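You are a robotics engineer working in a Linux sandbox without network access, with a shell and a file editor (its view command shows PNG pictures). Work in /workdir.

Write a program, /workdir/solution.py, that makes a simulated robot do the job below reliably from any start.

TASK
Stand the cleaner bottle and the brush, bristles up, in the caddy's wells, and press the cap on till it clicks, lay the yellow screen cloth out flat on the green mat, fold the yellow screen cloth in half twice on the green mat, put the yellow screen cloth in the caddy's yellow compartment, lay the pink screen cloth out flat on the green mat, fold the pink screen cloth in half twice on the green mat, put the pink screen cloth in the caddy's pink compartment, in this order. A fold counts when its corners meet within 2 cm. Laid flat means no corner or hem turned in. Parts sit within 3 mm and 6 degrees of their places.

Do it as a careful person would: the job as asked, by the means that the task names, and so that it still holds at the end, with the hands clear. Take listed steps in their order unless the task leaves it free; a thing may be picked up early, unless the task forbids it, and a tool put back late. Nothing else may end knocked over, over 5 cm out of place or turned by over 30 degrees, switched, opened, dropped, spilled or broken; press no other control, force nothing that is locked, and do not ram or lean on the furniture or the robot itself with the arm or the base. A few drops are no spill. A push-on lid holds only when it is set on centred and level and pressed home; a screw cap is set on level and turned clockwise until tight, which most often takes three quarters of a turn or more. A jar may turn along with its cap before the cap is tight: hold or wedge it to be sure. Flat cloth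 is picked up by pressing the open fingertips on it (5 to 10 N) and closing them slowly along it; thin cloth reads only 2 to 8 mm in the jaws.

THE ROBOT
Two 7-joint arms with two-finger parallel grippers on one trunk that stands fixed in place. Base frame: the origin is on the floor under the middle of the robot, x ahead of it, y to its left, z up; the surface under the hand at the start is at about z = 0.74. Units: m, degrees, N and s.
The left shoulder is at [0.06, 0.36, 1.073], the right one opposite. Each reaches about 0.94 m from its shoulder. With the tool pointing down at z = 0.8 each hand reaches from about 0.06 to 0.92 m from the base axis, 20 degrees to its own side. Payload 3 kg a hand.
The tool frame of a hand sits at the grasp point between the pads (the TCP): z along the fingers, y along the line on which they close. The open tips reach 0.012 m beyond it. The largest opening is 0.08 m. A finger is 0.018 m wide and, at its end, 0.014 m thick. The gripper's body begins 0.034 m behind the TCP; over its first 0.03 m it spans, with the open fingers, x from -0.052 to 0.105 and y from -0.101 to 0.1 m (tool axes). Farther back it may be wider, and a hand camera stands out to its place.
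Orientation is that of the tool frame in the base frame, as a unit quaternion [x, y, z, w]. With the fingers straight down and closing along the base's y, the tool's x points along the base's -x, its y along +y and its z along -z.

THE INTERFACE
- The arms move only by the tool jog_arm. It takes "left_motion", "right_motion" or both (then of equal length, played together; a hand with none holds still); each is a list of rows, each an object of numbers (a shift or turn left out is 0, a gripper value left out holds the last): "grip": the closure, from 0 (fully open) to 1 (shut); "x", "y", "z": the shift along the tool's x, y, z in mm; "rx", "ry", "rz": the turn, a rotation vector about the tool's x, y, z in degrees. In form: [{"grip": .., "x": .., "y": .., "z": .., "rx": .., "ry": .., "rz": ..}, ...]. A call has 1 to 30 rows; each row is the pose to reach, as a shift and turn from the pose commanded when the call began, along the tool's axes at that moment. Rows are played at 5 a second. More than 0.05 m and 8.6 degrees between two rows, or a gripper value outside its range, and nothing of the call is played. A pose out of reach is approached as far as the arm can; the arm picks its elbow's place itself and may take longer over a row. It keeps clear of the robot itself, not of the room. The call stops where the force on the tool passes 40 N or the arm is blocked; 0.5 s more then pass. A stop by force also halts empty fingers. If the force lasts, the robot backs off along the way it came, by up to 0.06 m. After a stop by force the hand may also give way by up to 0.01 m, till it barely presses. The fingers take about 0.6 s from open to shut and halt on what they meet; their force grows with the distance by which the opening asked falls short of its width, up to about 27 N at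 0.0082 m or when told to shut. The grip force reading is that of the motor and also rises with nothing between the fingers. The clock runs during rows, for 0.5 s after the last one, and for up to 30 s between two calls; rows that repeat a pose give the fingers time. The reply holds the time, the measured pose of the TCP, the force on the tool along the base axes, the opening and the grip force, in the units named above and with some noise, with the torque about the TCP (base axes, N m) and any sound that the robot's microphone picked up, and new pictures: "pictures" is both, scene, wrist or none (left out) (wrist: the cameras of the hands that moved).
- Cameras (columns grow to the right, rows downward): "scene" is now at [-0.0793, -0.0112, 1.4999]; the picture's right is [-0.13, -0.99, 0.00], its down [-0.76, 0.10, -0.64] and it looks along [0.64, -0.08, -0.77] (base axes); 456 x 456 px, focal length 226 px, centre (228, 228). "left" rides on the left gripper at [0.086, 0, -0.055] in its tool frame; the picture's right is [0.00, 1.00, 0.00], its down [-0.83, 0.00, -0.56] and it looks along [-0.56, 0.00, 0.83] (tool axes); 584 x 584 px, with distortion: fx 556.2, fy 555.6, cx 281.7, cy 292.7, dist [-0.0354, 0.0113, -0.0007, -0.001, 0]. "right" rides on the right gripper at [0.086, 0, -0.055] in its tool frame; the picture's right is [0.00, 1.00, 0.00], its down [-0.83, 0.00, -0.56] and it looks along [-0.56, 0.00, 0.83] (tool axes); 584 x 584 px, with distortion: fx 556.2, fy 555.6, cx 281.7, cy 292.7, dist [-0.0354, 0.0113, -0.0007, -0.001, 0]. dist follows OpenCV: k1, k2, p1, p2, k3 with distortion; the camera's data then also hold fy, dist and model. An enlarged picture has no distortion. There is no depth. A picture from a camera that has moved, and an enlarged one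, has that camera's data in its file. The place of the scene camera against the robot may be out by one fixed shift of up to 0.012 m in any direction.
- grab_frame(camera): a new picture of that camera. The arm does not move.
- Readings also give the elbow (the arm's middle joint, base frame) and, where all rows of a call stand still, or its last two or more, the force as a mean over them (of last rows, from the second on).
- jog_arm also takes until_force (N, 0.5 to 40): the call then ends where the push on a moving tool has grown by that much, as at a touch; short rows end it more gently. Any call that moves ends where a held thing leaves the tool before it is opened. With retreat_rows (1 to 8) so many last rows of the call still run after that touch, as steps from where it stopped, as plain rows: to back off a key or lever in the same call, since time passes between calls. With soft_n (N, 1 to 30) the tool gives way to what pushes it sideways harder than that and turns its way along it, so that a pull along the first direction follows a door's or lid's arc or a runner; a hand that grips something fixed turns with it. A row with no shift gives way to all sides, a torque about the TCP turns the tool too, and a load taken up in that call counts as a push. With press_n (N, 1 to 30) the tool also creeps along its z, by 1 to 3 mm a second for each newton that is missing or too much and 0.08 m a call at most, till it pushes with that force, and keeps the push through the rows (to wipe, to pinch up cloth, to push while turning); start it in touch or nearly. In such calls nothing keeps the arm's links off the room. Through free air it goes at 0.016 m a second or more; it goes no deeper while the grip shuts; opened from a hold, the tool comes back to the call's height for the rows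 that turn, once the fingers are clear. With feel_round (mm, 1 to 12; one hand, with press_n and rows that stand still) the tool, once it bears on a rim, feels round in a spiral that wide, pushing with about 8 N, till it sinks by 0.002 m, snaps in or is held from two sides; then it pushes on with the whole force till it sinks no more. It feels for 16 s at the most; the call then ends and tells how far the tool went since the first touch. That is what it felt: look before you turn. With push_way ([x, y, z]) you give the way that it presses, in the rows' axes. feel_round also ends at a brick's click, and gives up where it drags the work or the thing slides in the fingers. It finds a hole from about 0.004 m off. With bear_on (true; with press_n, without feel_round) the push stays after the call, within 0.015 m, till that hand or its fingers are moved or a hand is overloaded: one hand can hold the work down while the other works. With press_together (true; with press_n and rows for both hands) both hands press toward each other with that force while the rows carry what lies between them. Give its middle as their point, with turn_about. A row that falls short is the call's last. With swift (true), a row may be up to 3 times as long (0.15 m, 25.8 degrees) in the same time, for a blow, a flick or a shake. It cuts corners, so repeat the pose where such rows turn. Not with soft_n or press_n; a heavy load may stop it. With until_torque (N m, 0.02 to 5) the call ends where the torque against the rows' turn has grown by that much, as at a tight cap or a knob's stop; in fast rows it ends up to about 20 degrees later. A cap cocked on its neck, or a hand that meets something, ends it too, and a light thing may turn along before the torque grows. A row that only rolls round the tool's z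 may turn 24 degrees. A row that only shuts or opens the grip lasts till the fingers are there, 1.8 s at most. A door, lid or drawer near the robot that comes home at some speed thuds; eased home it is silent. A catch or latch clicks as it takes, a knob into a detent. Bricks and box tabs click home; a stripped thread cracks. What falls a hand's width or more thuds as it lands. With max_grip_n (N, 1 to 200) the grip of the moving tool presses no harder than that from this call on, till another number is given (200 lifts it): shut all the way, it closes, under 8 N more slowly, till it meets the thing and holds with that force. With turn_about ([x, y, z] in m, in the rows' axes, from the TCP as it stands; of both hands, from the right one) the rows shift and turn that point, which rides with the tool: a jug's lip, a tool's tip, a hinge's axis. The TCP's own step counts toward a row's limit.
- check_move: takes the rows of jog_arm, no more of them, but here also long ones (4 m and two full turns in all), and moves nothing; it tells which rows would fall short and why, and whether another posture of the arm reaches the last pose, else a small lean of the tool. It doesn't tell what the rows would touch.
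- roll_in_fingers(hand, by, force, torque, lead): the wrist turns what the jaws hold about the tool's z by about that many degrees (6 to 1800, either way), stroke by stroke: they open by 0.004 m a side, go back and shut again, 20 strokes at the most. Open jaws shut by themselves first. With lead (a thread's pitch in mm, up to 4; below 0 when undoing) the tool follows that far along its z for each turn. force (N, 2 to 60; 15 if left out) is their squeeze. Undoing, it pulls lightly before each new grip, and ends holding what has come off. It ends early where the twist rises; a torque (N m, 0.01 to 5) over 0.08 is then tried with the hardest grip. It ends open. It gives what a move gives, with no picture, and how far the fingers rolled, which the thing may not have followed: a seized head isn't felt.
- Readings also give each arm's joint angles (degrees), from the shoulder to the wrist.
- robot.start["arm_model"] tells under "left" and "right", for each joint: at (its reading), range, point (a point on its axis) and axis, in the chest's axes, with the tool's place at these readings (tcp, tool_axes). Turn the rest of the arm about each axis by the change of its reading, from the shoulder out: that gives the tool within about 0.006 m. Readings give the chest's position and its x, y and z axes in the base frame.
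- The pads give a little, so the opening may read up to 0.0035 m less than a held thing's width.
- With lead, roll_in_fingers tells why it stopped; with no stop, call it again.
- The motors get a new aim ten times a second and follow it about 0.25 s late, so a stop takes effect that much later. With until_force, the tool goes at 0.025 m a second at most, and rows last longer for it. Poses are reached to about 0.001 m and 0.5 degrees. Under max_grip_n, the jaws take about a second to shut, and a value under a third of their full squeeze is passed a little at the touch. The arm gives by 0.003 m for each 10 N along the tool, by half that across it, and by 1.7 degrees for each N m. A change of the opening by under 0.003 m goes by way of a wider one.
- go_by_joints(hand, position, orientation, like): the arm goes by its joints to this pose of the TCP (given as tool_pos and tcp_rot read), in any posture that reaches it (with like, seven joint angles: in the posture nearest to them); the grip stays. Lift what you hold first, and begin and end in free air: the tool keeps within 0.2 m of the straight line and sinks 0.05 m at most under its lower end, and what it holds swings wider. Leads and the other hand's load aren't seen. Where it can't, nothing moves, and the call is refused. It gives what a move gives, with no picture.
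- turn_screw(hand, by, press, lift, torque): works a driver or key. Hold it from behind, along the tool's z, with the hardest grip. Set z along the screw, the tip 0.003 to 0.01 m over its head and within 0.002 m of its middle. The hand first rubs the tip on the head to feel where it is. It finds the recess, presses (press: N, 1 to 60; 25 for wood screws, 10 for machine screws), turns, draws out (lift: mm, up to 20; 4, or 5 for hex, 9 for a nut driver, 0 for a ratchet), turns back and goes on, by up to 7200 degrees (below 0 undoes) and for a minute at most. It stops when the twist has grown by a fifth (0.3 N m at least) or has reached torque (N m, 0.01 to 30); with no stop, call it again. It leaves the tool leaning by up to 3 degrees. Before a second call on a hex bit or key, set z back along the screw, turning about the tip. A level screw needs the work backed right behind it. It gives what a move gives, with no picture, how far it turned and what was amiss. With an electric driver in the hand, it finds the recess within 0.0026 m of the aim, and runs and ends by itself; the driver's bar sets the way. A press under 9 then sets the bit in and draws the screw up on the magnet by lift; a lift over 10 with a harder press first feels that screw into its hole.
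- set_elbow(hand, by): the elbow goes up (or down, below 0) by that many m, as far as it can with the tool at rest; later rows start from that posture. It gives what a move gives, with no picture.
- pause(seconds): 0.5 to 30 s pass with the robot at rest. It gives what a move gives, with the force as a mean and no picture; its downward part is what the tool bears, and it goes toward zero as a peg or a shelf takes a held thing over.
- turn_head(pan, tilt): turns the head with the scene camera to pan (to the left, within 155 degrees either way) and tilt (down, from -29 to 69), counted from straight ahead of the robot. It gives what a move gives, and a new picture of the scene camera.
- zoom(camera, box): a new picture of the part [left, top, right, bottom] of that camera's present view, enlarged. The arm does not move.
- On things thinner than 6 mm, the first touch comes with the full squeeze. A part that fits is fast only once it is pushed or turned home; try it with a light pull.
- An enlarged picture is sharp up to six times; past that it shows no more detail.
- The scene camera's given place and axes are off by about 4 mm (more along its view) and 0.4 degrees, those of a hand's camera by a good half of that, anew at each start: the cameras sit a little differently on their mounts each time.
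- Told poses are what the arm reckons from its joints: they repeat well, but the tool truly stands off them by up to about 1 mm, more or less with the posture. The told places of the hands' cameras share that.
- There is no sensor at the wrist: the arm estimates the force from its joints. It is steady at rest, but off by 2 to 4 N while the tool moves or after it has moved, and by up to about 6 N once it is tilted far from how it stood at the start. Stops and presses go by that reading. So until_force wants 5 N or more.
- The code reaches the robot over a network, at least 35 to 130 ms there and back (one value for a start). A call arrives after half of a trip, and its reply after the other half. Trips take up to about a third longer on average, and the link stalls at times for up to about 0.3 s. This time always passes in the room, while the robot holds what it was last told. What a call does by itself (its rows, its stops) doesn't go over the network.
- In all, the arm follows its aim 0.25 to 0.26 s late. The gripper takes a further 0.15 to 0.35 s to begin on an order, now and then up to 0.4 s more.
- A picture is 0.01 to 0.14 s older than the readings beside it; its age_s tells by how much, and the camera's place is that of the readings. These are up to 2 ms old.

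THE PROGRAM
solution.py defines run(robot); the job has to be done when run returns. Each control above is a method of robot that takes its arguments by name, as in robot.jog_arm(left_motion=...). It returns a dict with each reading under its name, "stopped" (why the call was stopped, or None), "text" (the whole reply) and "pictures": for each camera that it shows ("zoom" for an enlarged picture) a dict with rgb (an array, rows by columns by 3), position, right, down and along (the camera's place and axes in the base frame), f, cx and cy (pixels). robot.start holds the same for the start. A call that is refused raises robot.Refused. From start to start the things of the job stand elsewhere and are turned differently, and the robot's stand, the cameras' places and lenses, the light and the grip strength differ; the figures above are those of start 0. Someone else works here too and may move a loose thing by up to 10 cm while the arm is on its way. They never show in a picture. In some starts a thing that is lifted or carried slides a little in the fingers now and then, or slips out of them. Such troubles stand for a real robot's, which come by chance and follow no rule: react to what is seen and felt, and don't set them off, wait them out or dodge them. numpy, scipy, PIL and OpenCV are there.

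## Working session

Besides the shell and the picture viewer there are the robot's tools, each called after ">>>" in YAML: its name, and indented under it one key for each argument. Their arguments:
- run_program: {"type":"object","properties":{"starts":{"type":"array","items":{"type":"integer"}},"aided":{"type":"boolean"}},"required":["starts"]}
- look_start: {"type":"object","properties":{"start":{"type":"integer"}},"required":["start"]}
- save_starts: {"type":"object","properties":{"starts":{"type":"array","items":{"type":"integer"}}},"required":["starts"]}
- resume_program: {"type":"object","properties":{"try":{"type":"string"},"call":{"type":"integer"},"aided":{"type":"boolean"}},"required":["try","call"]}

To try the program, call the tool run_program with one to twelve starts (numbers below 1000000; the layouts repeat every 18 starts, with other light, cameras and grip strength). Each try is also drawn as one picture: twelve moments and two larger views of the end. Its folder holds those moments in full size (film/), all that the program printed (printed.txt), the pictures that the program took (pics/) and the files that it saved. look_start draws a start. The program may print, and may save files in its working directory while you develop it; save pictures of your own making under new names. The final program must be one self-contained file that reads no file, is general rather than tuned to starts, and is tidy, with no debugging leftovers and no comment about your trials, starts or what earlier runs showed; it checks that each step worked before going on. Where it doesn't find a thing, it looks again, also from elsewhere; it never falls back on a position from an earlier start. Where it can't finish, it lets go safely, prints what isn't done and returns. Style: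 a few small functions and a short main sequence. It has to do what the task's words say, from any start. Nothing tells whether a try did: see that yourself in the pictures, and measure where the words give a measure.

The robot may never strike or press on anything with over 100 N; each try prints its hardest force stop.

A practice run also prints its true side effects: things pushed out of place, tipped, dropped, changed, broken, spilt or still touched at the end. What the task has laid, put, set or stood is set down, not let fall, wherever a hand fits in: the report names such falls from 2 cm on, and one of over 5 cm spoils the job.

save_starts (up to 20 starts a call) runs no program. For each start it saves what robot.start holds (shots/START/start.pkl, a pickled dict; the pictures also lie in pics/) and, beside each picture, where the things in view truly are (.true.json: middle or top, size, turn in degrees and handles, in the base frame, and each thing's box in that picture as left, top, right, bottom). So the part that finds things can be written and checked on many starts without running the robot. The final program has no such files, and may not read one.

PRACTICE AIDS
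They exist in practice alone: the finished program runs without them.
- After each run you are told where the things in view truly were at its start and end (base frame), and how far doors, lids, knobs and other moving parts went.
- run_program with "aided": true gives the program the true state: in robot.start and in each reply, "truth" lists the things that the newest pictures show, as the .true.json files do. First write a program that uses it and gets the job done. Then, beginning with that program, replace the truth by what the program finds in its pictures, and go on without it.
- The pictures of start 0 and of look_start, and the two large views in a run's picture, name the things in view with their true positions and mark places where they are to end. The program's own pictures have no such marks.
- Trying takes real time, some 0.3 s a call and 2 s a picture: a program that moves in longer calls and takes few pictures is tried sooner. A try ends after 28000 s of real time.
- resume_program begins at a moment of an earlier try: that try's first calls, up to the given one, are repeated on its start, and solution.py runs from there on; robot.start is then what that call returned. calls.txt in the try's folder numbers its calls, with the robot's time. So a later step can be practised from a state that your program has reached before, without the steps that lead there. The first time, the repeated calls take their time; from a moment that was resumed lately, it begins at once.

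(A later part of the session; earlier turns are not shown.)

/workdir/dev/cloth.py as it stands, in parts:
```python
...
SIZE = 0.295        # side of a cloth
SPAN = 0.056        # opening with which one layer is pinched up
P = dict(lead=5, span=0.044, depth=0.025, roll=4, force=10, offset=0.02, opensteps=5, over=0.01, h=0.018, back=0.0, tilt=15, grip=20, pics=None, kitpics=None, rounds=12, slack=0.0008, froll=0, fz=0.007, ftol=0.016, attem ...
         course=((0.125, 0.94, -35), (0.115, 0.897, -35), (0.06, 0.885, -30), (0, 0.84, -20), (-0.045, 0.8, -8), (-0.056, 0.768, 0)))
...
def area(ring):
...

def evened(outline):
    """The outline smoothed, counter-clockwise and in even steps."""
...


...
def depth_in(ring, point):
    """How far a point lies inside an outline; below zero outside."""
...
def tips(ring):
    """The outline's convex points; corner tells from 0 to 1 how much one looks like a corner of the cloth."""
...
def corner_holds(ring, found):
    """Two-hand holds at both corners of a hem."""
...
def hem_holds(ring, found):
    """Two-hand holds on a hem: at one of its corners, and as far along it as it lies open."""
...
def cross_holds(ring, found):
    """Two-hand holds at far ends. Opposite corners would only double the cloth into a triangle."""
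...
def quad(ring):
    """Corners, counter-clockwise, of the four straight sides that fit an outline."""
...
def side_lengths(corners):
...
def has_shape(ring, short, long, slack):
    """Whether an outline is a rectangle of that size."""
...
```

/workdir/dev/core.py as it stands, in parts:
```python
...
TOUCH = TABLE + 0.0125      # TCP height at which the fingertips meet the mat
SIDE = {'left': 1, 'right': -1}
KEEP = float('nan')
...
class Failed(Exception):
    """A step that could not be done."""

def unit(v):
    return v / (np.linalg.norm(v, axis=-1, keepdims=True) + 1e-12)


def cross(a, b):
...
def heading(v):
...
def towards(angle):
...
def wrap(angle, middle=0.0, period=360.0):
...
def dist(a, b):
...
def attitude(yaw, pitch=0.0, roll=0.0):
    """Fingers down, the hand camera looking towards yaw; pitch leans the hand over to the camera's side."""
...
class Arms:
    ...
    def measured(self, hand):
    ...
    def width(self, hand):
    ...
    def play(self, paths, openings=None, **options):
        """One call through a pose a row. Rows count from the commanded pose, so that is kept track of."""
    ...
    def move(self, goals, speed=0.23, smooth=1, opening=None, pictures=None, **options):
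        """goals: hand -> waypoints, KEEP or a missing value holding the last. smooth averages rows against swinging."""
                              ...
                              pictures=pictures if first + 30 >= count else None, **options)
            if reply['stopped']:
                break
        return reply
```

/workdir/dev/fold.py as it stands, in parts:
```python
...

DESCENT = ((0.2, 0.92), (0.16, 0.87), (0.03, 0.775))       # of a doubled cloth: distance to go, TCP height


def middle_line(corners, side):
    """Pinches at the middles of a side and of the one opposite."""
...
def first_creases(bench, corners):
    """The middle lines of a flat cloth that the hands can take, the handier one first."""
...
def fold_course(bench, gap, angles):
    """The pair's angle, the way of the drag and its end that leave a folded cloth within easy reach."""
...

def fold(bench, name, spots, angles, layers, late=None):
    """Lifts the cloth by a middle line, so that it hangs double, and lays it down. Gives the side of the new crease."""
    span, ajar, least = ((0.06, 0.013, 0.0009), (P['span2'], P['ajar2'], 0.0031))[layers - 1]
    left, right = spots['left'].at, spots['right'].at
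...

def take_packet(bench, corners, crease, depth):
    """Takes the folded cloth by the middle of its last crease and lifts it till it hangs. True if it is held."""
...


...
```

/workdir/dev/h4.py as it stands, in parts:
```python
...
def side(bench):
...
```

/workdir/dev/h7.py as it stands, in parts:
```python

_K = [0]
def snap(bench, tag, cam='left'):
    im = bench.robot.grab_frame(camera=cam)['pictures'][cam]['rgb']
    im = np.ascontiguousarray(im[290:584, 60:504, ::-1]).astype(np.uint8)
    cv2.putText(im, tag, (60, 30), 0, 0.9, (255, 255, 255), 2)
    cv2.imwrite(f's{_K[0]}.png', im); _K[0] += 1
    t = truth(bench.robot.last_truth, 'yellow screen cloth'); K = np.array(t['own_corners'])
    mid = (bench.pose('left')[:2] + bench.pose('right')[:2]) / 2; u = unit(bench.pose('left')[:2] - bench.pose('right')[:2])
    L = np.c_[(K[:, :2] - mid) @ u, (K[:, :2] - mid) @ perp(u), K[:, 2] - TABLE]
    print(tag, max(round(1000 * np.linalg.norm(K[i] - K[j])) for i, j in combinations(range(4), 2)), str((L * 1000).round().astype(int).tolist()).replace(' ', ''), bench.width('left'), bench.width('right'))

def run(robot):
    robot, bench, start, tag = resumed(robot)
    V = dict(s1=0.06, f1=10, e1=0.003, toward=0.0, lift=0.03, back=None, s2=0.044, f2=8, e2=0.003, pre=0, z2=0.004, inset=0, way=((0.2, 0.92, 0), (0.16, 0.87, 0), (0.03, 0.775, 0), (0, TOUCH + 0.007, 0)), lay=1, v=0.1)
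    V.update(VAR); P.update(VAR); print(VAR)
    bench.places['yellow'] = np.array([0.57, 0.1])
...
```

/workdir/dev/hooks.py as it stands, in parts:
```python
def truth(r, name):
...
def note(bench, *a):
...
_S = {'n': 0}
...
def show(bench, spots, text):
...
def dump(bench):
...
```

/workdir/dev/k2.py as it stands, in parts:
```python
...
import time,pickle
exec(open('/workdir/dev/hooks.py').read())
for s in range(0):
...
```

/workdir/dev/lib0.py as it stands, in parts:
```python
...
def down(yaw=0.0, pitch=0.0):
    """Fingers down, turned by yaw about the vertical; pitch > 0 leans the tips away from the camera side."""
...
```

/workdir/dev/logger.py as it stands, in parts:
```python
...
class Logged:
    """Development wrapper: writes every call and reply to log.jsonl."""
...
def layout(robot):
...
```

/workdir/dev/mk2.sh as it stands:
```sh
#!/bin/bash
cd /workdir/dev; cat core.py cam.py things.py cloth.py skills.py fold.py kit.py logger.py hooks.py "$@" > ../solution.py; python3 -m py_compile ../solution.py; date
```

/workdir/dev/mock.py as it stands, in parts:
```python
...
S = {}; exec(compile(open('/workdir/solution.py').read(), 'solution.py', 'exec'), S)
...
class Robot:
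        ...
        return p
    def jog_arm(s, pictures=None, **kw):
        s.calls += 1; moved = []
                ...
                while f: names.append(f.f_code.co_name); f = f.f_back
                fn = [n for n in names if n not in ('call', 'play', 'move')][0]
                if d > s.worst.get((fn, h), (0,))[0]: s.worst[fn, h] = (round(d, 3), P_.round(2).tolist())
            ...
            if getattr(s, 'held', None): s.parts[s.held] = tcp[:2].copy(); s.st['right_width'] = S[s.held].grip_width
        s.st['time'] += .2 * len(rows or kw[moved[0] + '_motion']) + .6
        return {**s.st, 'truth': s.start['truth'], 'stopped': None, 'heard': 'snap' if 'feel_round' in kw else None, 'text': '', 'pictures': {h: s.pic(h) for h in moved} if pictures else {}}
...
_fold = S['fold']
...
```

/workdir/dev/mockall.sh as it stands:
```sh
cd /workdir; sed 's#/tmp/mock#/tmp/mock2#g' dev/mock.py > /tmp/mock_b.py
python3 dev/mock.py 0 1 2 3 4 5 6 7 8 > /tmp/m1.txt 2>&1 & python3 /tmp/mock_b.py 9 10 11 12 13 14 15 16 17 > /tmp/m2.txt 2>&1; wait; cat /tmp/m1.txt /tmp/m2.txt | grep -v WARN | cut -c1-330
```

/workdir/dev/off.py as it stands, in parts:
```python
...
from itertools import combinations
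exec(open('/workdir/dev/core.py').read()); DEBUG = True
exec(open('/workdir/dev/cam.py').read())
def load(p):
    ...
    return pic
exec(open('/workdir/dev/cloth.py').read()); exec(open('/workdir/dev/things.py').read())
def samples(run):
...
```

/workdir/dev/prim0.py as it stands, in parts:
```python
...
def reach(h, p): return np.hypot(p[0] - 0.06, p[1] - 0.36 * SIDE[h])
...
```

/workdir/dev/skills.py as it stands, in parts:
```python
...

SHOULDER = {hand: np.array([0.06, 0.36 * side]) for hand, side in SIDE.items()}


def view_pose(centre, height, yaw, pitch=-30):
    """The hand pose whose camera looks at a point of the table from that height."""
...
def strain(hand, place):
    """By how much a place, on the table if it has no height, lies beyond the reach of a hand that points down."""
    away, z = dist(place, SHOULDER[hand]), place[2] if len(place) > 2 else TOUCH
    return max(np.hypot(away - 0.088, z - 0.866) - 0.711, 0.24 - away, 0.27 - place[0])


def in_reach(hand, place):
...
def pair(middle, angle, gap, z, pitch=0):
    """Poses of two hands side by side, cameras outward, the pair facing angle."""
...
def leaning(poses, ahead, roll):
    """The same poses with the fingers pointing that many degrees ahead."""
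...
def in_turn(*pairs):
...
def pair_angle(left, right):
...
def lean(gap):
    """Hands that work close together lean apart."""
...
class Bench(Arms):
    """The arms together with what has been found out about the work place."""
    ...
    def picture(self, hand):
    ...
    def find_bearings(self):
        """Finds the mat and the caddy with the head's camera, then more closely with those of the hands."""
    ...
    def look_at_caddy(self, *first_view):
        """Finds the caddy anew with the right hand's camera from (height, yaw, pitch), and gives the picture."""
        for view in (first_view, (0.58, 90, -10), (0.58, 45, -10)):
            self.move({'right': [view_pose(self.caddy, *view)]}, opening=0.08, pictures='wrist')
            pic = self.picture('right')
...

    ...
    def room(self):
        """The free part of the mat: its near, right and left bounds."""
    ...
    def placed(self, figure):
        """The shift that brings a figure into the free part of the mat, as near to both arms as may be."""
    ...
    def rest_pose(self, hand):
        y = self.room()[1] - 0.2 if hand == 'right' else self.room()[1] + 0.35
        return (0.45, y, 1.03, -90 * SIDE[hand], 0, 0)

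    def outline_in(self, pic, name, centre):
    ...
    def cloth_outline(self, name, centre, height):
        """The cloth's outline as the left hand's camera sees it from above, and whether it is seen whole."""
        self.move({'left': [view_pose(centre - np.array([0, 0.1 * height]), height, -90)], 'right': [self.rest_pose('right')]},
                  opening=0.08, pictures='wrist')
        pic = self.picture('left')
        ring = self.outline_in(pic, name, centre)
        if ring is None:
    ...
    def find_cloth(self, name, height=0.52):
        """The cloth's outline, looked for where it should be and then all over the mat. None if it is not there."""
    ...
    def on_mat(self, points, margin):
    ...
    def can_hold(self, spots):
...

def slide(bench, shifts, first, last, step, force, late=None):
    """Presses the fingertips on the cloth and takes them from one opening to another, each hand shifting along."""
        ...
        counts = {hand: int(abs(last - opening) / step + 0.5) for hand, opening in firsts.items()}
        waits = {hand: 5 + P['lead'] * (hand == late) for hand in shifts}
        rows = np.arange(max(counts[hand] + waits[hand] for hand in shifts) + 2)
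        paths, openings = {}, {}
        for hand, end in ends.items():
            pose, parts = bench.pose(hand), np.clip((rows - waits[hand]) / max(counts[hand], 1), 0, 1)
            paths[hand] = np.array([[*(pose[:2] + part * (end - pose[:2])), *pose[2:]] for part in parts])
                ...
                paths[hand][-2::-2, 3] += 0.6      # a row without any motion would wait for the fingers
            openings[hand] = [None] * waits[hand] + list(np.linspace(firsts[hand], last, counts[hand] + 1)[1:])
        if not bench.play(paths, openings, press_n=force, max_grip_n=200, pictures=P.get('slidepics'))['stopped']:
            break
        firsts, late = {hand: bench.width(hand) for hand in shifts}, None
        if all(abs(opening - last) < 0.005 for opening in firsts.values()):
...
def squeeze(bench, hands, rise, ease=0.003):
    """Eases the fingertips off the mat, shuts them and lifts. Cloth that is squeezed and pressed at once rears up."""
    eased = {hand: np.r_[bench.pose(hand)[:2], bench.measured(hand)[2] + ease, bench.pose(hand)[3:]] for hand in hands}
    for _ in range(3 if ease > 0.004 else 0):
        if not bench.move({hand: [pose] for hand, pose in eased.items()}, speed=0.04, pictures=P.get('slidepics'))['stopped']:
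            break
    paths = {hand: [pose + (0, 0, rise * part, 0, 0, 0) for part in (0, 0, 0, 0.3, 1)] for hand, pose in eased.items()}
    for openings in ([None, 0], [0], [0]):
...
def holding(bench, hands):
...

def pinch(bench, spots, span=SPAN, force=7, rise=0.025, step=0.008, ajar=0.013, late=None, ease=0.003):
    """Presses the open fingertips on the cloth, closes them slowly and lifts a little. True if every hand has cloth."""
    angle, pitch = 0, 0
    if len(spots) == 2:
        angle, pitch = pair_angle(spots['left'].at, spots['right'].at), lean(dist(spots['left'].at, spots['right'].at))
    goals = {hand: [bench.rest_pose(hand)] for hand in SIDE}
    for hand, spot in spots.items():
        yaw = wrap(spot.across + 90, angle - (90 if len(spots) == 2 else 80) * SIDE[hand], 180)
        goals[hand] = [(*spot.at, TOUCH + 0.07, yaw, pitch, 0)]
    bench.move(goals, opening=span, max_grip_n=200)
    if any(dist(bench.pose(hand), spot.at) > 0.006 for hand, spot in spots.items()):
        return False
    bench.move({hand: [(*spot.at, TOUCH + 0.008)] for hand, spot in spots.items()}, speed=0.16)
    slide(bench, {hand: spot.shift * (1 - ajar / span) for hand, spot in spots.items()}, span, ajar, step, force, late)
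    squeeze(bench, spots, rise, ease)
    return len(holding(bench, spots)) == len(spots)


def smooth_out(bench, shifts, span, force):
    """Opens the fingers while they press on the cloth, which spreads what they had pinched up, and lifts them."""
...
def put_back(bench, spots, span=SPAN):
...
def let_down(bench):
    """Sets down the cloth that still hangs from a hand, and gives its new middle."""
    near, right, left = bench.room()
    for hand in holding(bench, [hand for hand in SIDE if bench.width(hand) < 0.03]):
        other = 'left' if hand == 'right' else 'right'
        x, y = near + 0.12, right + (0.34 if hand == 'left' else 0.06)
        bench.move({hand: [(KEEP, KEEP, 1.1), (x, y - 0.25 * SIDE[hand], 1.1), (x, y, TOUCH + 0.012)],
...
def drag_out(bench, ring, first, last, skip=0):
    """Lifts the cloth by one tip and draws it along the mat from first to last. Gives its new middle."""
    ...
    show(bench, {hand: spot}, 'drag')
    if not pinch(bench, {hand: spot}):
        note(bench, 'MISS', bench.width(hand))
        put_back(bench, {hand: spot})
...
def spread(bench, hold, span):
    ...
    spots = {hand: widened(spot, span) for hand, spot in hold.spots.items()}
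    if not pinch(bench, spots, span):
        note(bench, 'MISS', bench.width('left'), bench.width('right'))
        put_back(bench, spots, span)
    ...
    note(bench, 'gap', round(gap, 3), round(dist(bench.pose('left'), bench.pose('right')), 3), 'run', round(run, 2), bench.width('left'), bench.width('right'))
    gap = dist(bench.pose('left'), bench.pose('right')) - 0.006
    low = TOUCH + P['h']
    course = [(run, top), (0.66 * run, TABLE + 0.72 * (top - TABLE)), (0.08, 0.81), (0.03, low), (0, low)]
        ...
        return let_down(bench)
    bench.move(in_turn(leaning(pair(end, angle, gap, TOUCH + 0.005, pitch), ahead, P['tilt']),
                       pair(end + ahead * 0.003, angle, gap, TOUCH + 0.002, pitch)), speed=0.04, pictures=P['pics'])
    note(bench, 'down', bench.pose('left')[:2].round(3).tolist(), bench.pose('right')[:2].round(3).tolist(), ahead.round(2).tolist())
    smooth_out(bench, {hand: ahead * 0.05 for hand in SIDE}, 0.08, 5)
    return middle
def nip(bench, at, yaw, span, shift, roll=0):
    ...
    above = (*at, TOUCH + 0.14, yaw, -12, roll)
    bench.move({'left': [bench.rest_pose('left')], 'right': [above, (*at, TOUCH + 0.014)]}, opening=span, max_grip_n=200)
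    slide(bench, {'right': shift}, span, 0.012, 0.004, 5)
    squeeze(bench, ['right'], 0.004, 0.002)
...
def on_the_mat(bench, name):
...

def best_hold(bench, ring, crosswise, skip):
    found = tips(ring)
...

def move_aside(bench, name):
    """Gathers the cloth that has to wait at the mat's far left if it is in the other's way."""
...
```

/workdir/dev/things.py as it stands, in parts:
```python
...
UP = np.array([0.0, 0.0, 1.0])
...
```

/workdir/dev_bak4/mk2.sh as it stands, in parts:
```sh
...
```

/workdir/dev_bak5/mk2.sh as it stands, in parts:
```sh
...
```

```bash
cd /workdir
python3 - <<'EOF'
import re
def sub(path, old, new, count=1):
    s = open(path).read()
    assert old in s, (path, old)
    open(path, 'w').write(s.replace(old, new, count))

# core: arrival
sub('dev/core.py', """            if reply['stopped']:
                break
        return reply
""", """            if reply['stopped']:
                break
        return reply

    def is_at(self, hand, pose):
        off = np.nan_to_num(self.pose(hand)[:len(pose)] - pose)
        return np.linalg.norm(off[:3]) < 0.006 and all(abs(off[3:]) < 4)

    def go(self, poses, **options):
        \"\"\"Takes the hands to their poses, one after the other if they get in each other's way. True if they are there.\"\"\"
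        self.move({hand: [pose] for hand, pose in poses.items()}, **options)
        for hand in [*poses, *poses]:
            if not self.is_at(hand, poses[hand]):
                self.move({hand: [poses[hand]]}, **options)
        return all(self.is_at(hand, pose) for hand, pose in poses.items())
""")

sub('dev/skills.py', '''SHOULDER = {hand: np.array([0.06, 0.36 * side]) for hand, side in SIDE.items()}
''', '''SHOULDER = {hand: np.array([0.06, 0.36 * side, 1.073]) for hand, side in SIDE.items()}
ELBOW_UP = [10, 10, 0, 125, 0, 55, -80]     # joint angles
''')
sub('dev/skills.py', '''    """By how much a place, on the table if it has no height, lies beyond the reach of a hand that points down."""
    away, z = dist(place, SHOULDER[hand]), place[2] if len(place) > 2 else TOUCH
    return max(np.hypot(away - 0.088, z - 0.866) - 0.711, 0.24 - away, 0.27 - place[0])
''', '''    """By how much a pose, or a place on the table, lies beyond the reach of a hand."""
    pose = np.r_[place, (0, 0, TOUCH, 0, 0, 0)[len(place):]]
    axis = attitude(*pose[3:]).apply(UP) if pose[4:].any() else -UP
    wrist = pose[:3] - 0.207 * axis - SHOULDER[hand]
    stretch = np.hypot(np.linalg.norm(np.cross(wrist, axis)) - 0.088, wrist @ axis) - 0.711
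    return max(stretch, 0.24 - dist(pose, SHOULDER[hand]), 0.27 - pose[0])
''')
sub('dev/skills.py', '''        for view in (first_view, (0.58, 90, -10), (0.58, 45, -10)):
''', '''        self.untwist()
        self.go({'left': self.rest_pose('left')} if self.pose('left')[1] < self.caddy[1] + 0.45 else {})
        for view in (first_view, (0.58, 90, -10), (0.58, 45, -10)):
''')
sub('dev/skills.py', '''        self.go({'left': self.rest_pose('left')} if self.pose('left')[1] < self.caddy[1] + 0.45 else {})
''', '''        self.park('left')
''')
sub('dev/skills.py', '''        return (0.45, y, 1.03, -90 * SIDE[hand], 0, 0)
''', '''        return (0.53, y, 1.03, -90 * SIDE[hand], 0, 0)

    def park(self, hand):
        if not self.is_at(hand, self.rest_pose(hand)):
            self.move({hand: [self.rest_pose(hand)]})

    def untwist(self):
        """Sets right an empty arm whose elbow has wandered aside, before it meets a joint's limit or the other arm."""
        for hand in SIDE:
            joints, pose = self.state[hand + '_joint angles'], self.rest_pose(hand)
            if abs(joints[2]) > 25 or joints[3] < 20:
                self.move({hand: [(KEEP, KEEP, max(self.pose(hand)[2], 1.0))]})
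                try:
                    self.state = self.robot.go_by_joints(hand=hand, position=[float(v) for v in pose[:3]], like=ELBOW_UP,
                                                         orientation=attitude(*pose[3:]).as_quat().tolist())
                except self.robot.Refused as why:
                    note(self, 'REFUSED', hand, joints, why)
                self.aims[hand] = self.measured(hand)
''')
sub('dev/skills.py', '''        self.move({'left': [view_pose(centre - np.array([0, 0.1 * height]), height, -90)], 'right': [self.rest_pose('right')]},
                  opening=0.08, pictures='wrist')
        pic = self.picture('left')
''', '''        views = [view_pose(centre + 0.1 * height * towards(yaw), height, yaw) for yaw in (-90, -115, -140, -165)]
        self.untwist()
        self.move({'left': [min(views, key=lambda view: max(strain('left', view), -0.04))], 'right': [self.rest_pose('right')]},
                  opening=0.08, pictures='wrist')
        pic = self.picture('left')
''')

sub('dev/skills.py', '''def pinch(bench, spots, span=SPAN, force=7, rise=0.025, step=0.008, ajar=0.013, late=None, ease=0.003):
    """Presses the open fingertips on the cloth, closes them slowly and lifts a little. True if every hand has cloth."""
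    angle, pitch = 0, 0
    if len(spots) == 2:
        angle, pitch = pair_angle(spots['left'].at, spots['right'].at), lean(dist(spots['left'].at, spots['right'].at))
    goals = {hand: [bench.rest_pose(hand)] for hand in SIDE}
    for hand, spot in spots.items():
        yaw = wrap(spot.across + 90, angle - (90 if len(spots) == 2 else 80) * SIDE[hand], 180)
        goals[hand] = [(*spot.at, TOUCH + 0.07, yaw, pitch, 0)]
    bench.move(goals, opening=span, max_grip_n=200)
    if any(dist(bench.pose(hand), spot.at) > 0.006 for hand, spot in spots.items()):
        return False
    bench.move({hand: [(*spot.at, TOUCH + 0.008)] for hand, spot in spots.items()}, speed=0.16)
    slide(bench, {hand: spot.shift * (1 - ajar / span) for hand, spot in spots.items()}, span, ajar, step, force, late)
    squeeze(bench, spots, rise, ease)
    return len(holding(bench, spots)) == len(spots)
''', '''def hover(bench, spots, span):
    """Brings the open hands over their spots. True if they get there."""
    angle, pitch = 0, 0
    if len(spots) == 2:
        angle, pitch = pair_angle(spots['left'].at, spots['right'].at), lean(dist(spots['left'].at, spots['right'].at))
    for hand in set(SIDE) - set(spots):
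        bench.park(hand)
    yaws = {hand: wrap(spot.across + 90, angle - (90 if len(spots) == 2 else 80) * SIDE[hand], 180) for hand, spot in spots.items()}
    return bench.go({hand: (*spot.at, TOUCH + 0.07, yaws[hand], pitch, 0) for hand, spot in spots.items()}, opening=span, max_grip_n=200)


def pinch(bench, spots, span=SPAN, force=7, rise=0.025, step=0.008, ajar=0.013):
    """Presses the open fingertips on the cloth, closes them slowly and lifts a little. True if every hand has cloth."""
    bench.move({hand: [(*spot.at, TOUCH + 0.008)] for hand, spot in spots.items()}, speed=0.16)
    slide(bench, {hand: spot.shift * (1 - ajar / span) for hand, spot in spots.items()}, span, ajar, step, force)
    squeeze(bench, spots, rise)
    return len(holding(bench, spots)) == len(spots)
''')
sub('dev/skills.py', "def slide(bench, shifts, first, last, step, force, late=None):", "def slide(bench, shifts, first, last, step, force):")
sub('dev/skills.py', '''        waits = {hand: 5 + P['lead'] * (hand == late) for hand in shifts}
        rows = np.arange(max(counts[hand] + waits[hand] for hand in shifts) + 2)
''', '''        rows = np.arange(-5, max(counts.values()) + 2)
''')
sub('dev/skills.py', "np.clip((rows - waits[hand]) / max(counts[hand], 1), 0, 1)", "np.clip(rows / max(counts[hand], 1), 0, 1)")
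sub('dev/skills.py', "[None] * waits[hand] +", "[None] * 5 +")
sub('dev/skills.py', "firsts, late = {hand: bench.width(hand) for hand in shifts}, None", "firsts = {hand: bench.width(hand) for hand in shifts}")
sub('dev/skills.py', '''    for _ in range(3 if ease > 0.004 else 0):
        if not bench.move({hand: [pose] for hand, pose in eased.items()}, speed=0.04, pictures=P.get('slidepics'))['stopped']:
            break
''', '')
sub('dev/skills.py', '''    if not pinch(bench, {hand: spot}):
''', '''    if not (hover(bench, {hand: spot}, SPAN) and pinch(bench, {hand: spot})):
''')
sub('dev/skills.py', '''    if not pinch(bench, spots, span):
''', '''    draw(bench)
    if not (hover(bench, spots, span) and pinch(bench, spots, span, ajar=P['ajar'])):
''')
sub('dev/skills.py', "bench.pose('right')) - 0.006\n", "bench.pose('right')) - P['loose']\n")
sub('dev/skills.py', '''    bench.move(in_turn(leaning(pair(end, angle, gap, TOUCH + 0.005, pitch), ahead, P['tilt']),
''', '''    end = end - ahead * P['back']
    bench.move(in_turn(leaning(pair(end, angle, gap, TOUCH + 0.005, pitch), ahead, P['tilt']),
''')
sub('dev/skills.py', "smooth_out(bench, {hand: ahead * 0.05 for hand in SIDE}, 0.08, 5)", "smooth_out(bench, {hand: ahead * 0.05 + side * towards(angle + 90) * P['apart'] for hand, side in SIDE.items()}, 0.08, 5)")
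sub('dev/skills.py', '''    bench.move({'left': [bench.rest_pose('left')], 'right': [above, (*at, TOUCH + 0.014)]}, opening=span, max_grip_n=200)
''', '''    bench.park('left')
    if not bench.go({'right': above}, opening=span, max_grip_n=200):
        return False
    bench.move({'right': [(*at, TOUCH + 0.014)]})
''')

s = open('dev/skills.py').read()
a, b = s.index('def best_hold('), s.index('def move_aside(')
s = s[:a] + '''def turn_on_mat(bench, ring, angle):
    """Turns the cloth about its middle under the open fingertips and shifts it within reach. Gives its new middle."""
    middle = centre_of(ring)
    turned = (ring - middle) @ np.array([towards(angle), towards(angle + 90)])
    goal = bench.placed(turned)
    pivot = np.maximum(goal, (goal[0], bench.room()[1] + np.linalg.norm(turned, axis=1).max() - 0.04))
    bench.park('right')
    if bench.go({'left': (*middle, TOUCH + 0.07, -85 - angle / 2, 0, 0)}, opening=0.08):
        bench.move({'left': [(KEEP, KEEP, TOUCH + 0.008)]}, speed=0.16)
        bench.play({'left': [bench.pose('left')] * 5}, press_n=5)
        bench.move({'left': [pivot, (*pivot, KEEP, -85 + angle / 2), goal]}, speed=0.08, press_n=5)
        bench.move({'left': [(KEEP, KEEP, TOUCH + 0.08)]})
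    return goal


def ranked_holds(ring, crosswise, tried):
    """All ways to take the cloth in two hands, the best first. tried: the way into the cloth from a hem that was of no use."""
    found = tips(ring)
    holds = [*corner_holds(ring, found), *hem_holds(ring, found), *(cross_holds(ring, found) if crosswise else ())]
    holds = [hold._replace(worth=hold.worth * 0.4) if hold.body is not None and hold.body @ tried > 0.7 else hold for hold in holds]
    return sorted((hold for hold in holds if hold.worth > 0.11), key=lambda hold: -hold.worth)


def worth_turning(ring, best, handy):
    """Whether a hem that the hands can't get at promises much more than the best one that they can."""
    return (best.body is not None and best.worth > max(0.6, 1.3 * handy[0].worth if handy else 0)
            and depth_in(ring, centre_of(ring)) > 0.055 and in_reach('left', centre_of(ring)))


def lay_flat(bench, name):
    """Opens the cloth out step by step until it lies flat where it can be folded. Gives its corners."""
    misses, stalls, widest, crosswise, turned, laid = 0, 0, 0, True, False, np.zeros(2)
    for step in range(P['rounds']):
        ring = on_the_mat(bench, name)
        corners = quad(ring)
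        if has_shape(ring, SIZE, SIZE, 0.011 + P['slack'] * step) and bench.on_mat(corners, 0.004) and first_creases(bench, corners):
            return corners
        if area(ring) > widest + 0.002:
            stalls, widest = 0, area(ring)
        elif not misses and not turned:
            stalls += 1
        holds = ranked_holds(ring, crosswise, laid * (stalls > 0)) if misses < 4 and stalls < 4 else []
        handy = [hold for hold in holds if bench.can_hold(hold.spots)]
        turned = bool(holds) and not turned and worth_turning(ring, holds[0], handy)
        if turned:
            show(bench, holds[0].spots, f'turn{-heading(holds[0].body):.0f}')
            bench.places[name], laid = turn_on_mat(bench, ring, -heading(holds[0].body)), np.zeros(2)
            continue
        if handy:
            hold = handy[min(misses // 2, len(handy) - 1)]
            show(bench, hold.spots, f'{"x" if hold.body is None else "h" if hold.corner_hand else "c"}{hold.worth:.1f}')
            middle = spread(bench, hold, SPAN + 0.014 * (misses % 2))
            laid = np.zeros(2) if hold.body is None or middle is None else np.array([np.sign(hold.body[0]), 0])
        else:
            near, right, _ = bench.room()
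            middle = drag_out(bench, ring, np.array([near + 0.1, right + 0.02]), np.array([near + 0.1, right + 0.44]), misses)
            widest = 0
        misses = misses + 1 if middle is None else 0
        if middle is not None:
            bench.places[name], crosswise = middle, not handy or hold.body is not None
    raise Failed(f'the {name} cloth does not come to lie flat')


''' + s[b:]
open('dev/skills.py', 'w').write(s)

sub('dev/cloth.py', '''def evened(outline):''', '''def centre_of(ring):
    weights = cross(ring, np.roll(ring, -1, axis=0))
    return weights @ (ring + np.roll(ring, -1, axis=0)) / (3 * weights.sum())


def evened(outline):''')
s = open('dev/cloth.py').read()
a, b = s.index('P = dict('), s.index('         course=')
s = s[:a] + "P = dict(roll=4, force=10, over=0.01, h=0.018, back=0.0, tilt=15, apart=0.0, loose=0.006, ajar=0.013, grip=20, pics=None, kitpics=None, rounds=20, slack=0.0004, ftol=0.016, attempts=3, iron1=1, cap=1000,\n" + s[b:]
open('dev/cloth.py', 'w').write(s)

s = open('dev/fold.py').read()
a, b = s.index('def fold(bench'), s.index('def take_packet(')
s = s[:a] + '''def fold(bench, name, angles, press=True):
    """Lifts the cloth by the middle line in the hands, so that it hangs double, and lays it down. Gives the new crease's side."""
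    left, right = bench.pose('left')[:2], bench.pose('right')[:2]
    gap = dist(left, right)
    angle, ahead, end = fold_course(bench, gap, angles)
    note(bench, 'held', bench.width('left'), bench.width('right'), angle, ahead.round(1).tolist())

    def at(back, z):
        return pair(end - ahead * back, angle, gap, z, lean(gap))
    lifted = pair((left + right) / 2, pair_angle(left, right), gap, DESCENT[0][1], lean(gap))
    bench.move(in_turn(lifted, at(*DESCENT[0])), speed=0.12, smooth=4, pictures=P['pics'])
    if len(holding(bench, SIDE)) < 2:
        note(bench, 'LOST', bench.width('left'), bench.width('right'))
        bench.places[name] = let_down(bench)
        return None
    bench.move(in_turn(*[at(*point) for point in DESCENT[1:]]), speed=0.1, smooth=4, pictures=P['pics'])
    bench.move({hand: [()] for hand in SIDE}, opening=0.07, pictures=P['pics'])
    bench.move(in_turn(at(0, TOUCH + 0.035)))
    if press:
        bench.move({hand: [()] for hand in SIDE}, opening=0.001)
        bench.move(in_turn(*[at(*point) for point in IRONING]), speed=0.04)
    bench.move({hand: [(KEEP, KEEP, TOUCH + 0.08)] for hand in SIDE})
    bench.places[name] = end - ahead * 0.045
    return ahead


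def pinch_crease(bench, spots, least):
    """Pinches up a ridge along a middle line. True if the fingers stand apart by the least for all its layers."""
    pinch(bench, spots, 0.06, P['force'], 0.005, 0.005)
    if all(least < bench.width(hand) < 0.009 for hand in spots):
        return True
    note(bench, 'MISS', *[bench.width(hand) for hand in spots])
    put_back(bench, spots, 0.06)
    return False


def take_doubled(bench, spots, first):
    """Takes both layers of a doubled cloth by its middle line. True if both hands have them.

    Only at the crease do the layers rise together, so the hand there pinches first. Lifting its pinch
    draws the ridge through to the open hem, where the other hand closes on it without pressing.
    """
    second = other_hand(first)
    if not (hover(bench, spots, 0.06) and pinch_crease(bench, {first: spots[first]}, 0.0033)):
        return False
    for lift in (0.04, 0.052):
        bench.move({first: [(KEEP, KEEP, TOUCH + lift)] * 2, second: [(KEEP, KEEP, TOUCH + 0.04)]}, speed=0.06, opening=None)
        bench.move({first: [(KEEP, KEEP, TOUCH + 0.006)]}, speed=0.06)
        bench.move({second: [(KEEP, KEEP, TOUCH + 0.006)]}, opening=0.06, pictures=P.get('tentpics'))
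        snap(bench, second, 'tent')
        bench.move({second: [()]}, opening=0.02)
        bench.move({second: [()]}, opening=0, max_grip_n=P['grip'])
        snap(bench, second, f'w{bench.width(second) * 1000:.1f}')
        if 0.0038 < bench.width(second) < 0.009:
            return True
        note(bench, 'MISS', bench.width(first), bench.width(second))
        bench.move({second: [()]}, opening=0.06)
    smooth_out(bench, {first: np.zeros(2)}, 0.06, 7)
    bench.move({second: [(KEEP, KEEP, TOUCH + 0.08)]})
    return False


def fold_in_half(bench, name, corners):
    """Folds a flat cloth and lays it aslant, so that both hands get at its new middle line. Gives its corners and crease."""
    spots = first_creases(bench, corners)[0]
    show(bench, spots, 'fold1')
    if not (hover(bench, spots, 0.06) and pinch_crease(bench, spots, 0.0009)):
        return None
    crease = fold(bench, name, list(product((-45, 45), (1, -1))), P['iron1'])
    ring = bench.find_cloth(name, 0.45)
    if crease is not None and ring is not None and has_shape(ring, SIZE / 2, SIZE, P['ftol']):
        return quad(ring), crease
    return None


def fold_again(bench, name, corners, first_crease):
    """Folds a doubled cloth. Gives the corners and the crease of the packet."""
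    for _ in range(3):
        spots = middle_line(corners, int(np.argmax(side_lengths(corners)[:2])))
        if not bench.can_hold(spots):
            break
        show(bench, spots, 'fold2')
        taken = take_doubled(bench, spots, max(SIDE, key=lambda hand: spots[hand].at @ first_crease))
        crease = fold(bench, name, [(0, -1)]) if taken else None
        ring = bench.find_cloth(name, 0.45)
        if ring is None or not has_shape(ring, SIZE / 2, SIZE if crease is None else SIZE / 2, P['ftol']):
            break
        corners = quad(ring)
        if crease is not None:
            return corners, crease
    return None


''' + s[b:]
s = s.replace('''DESCENT = ((0.2, 0.92), (0.16, 0.87), (0.03, 0.775))       # of a doubled cloth: distance to go, TCP height
''', '''# Courses of the hands: the distance to go until the place where they let go of a crease, and the TCP's height
DESCENT = ((0.2, 0.92), (0.16, 0.87), (0.03, 0.775), (0, TOUCH + 0.007))
IRONING = ((-0.008, TOUCH + 0.025), (-0.024, TOUCH + 0.006), (-0.026, TOUCH + 0.002), (-0.026, TOUCH + 0.008))
''')
open('dev/fold.py', 'w').write(s)
sub('dev/core.py', '''def unit(v):''', '''def other_hand(hand):
    return 'left' if hand == 'right' else 'right'


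def unit(v):''')
sub('dev/skills.py', '''        other = 'left' if hand == 'right' else 'right'
''', '''        other = other_hand(hand)
''')
open('dev/hooks.py', 'a').write('''
_K = [0]
def snap(bench, cam, tag):
    if not P.get('snaps'): return
    im = bench.robot.grab_frame(camera=cam)['pictures'][cam]['rgb']
    im = np.ascontiguousarray(im[290:584, 60:504, ::-1]).astype(np.uint8)
    cv2.putText(im, tag, (60, 30), 0, 0.9, (255, 255, 255), 2)
    cv2.imwrite(f's{_K[0]}.png', im); _K[0] += 1
_R = []
def draw(bench):
    if not P.get('draw'): return
    if not _R: _R.append(np.random.default_rng(int(abs(bench.robot.start['left_tool_pos'][0] * 1e5 + bench.robot.start['right_tool_pos'][1] * 1e4))))
    V = {k: v[_R[0].integers(len(v))] for k, v in P['draw'].items()}
    P.update(V); note(bench, 'draw', _json.dumps(V))
''')
EOF
cat > dev/x1.py <<'EOF'

def run(robot):
    robot = Logged(robot); bench = Bench(robot); name = 'yellow'
    P.update(snaps=1, cap=520, iron1=layout(robot) % 2, draw=dict(apart=(0, 0.014), h=(0.018, 0.028), tilt=(15, 21), ajar=(0.013, 0.005), back=(0, 0.012), loose=(0.006, 0)))
    try:
        bench.find_bearings(); dump(bench)
        bench.other = move_aside(bench, 'pink')
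        lay_flat(bench, name)
        for k in range(4):
            if bench.state['time'] > 300: break
            ring = on_the_mat(bench, name) if k else np.load(f'ring{_S["n"]}.npy')
            if k == 1:
                show(bench, {}, 'turn'); bench.places[name] = turn_on_mat(bench, ring, 90 if layout(robot) % 4 < 2 else -90); continue
            handy = [h for h in ranked_holds(ring, False, np.zeros(2)) if bench.can_hold(h.spots)]
            if not handy: break
            show(bench, handy[0].spots, f'C{handy[0].worth:.1f}')
            m = spread(bench, handy[0], SPAN)
            if m is not None: bench.places[name] = m
        half = fold_in_half(bench, name, lay_flat(bench, name))
        packet = half and fold_again(bench, name, *half)
        if packet:
            corners, crease = packet
            if take_packet(bench, corners, crease, 0.025):
                snap(bench, 'right', 'packet'); note(bench, 'packet', truth(bench.robot.last_truth, 'yellow screen cloth')['own_corners'])
                p = bench.pose('right')[:2]
                bench.move({'right': [(*(p + crease * 0.04), 0.87), (*(p + crease * 0.17), 0.765)]}, speed=0.1)
    except (Failed, robot.Refused) as trouble:
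        print('Stopped', trouble)
    show(bench, {}, 'end')
    bench.move({hand: [()] for hand in SIDE}, opening=0.08)
    bench.move({hand: [(KEEP, KEEP, max(bench.pose(hand)[2], 1.0))] for hand in SIDE}, opening=0.08)
EOF
python3 - <<'EOF'
s = open('/workdir/dev/mock.py').read()
s = s.replace("    def jog_arm(s,", """    def go_by_joints(s, hand, position, orientation, like):
        import json; json.dumps([position, orientation, like])
        s.st[hand + '_tool_pos'], s.st[hand + '_tcp_rot'], s.st[hand + '_joint angles'] = position, orientation, like
        return {**s.st, 'stopped': None, 'text': '', 'pictures': {}}
    def grab_frame(s, camera):
        return {**s.st, 'pictures': {camera: s.pic(camera)}}
    def jog_arm(s,""")
s = s.replace("        s.st['time'] +=", "        if s.rng.random() < .05: s.st[moved[0] + '_joint angles'] = [0, 0, 50, 100, 0, 0, 0]\n        s.st['time'] +=")
s = s.replace("""def fold(bench, name, spots, angles, layers, late=None):
    a = _fold(bench, name, spots, angles, layers, late)
    if a is not None: S['_F'][name] = (layers, np.arctan2(a[1], a[0]))""", """def fold(bench, name, angles, *more):
    a = _fold(bench, name, angles, *more)
    if a is not None: S['_F'][name] = (1 if len(angles) > 1 else 2, np.arctan2(a[1], a[0]))""")
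s = s.replace("'call', 'play', 'move')", "'call', 'play', 'move', 'go', 'hover')")
open('/workdir/dev/mock.py', 'w').write(s)
EOF
dev/mk2.sh x1.py; bash dev/mockall.sh
```

```text
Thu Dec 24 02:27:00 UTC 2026
0 calls 192 time 428 {('drag_out', 'left'): (0.747, [0.53, -0.25, 1.16])}
1 calls 221 time 494 {}
2 calls 136 time 307 {}
3 calls 127 time 278 {}
Stopped time cap
4 calls 230 time 525 {}
5 calls 138 time 302 {('spread', 'right'): (0.723, [0.62, 0.22, 0.96])}
6 calls 138 time 312 {('spread', 'right'): (0.721, [0.76, -0.04, 1.1])}
7 calls 116 time 252 {}
8 calls 158 time 358 {}
9 calls 142 time 310 {}
10 calls 128 time 275 {('spread', 'left'): (0.722, [0.79, 0.14, 1.1])}
11 calls 96 time 210 {}
12 calls 116 time 253 {('spread', 'right'): (0.73, [0.57, 0.27, 0.96])}
13 calls 165 time 361 {}
14 calls 106 time 234 {}
Stopped time cap
15 calls 228 time 525 {}
16 calls 115 time 252 {}
Stopped time cap
17 calls 227 time 523 {('spread', 'left'): (0.715, [0.76, 0.07, 1.1])}
```

```bash
cd /workdir; python3 - <<'EOF'
s = open('dev/skills.py').read()
old = """            near, right, _ = bench.room()
            middle = drag_out(bench, ring, np.array([near + 0.1, right + 0.02]), np.array([near + 0.1, right + 0.44]), misses)
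"""
new = """            near, right, left = bench.room()
            first = np.array([near + 0.1, max(right + 0.02, -0.16)])
            middle = drag_out(bench, ring, first, np.array([near + 0.1, min(first[1] + 0.42, left + 0.08)]), misses)
"""
assert old in s
open('dev/skills.py', 'w').write(s.replace(old, new))
EOF
dev/mk2.sh x1.py
```

```text
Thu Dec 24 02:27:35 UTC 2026
```

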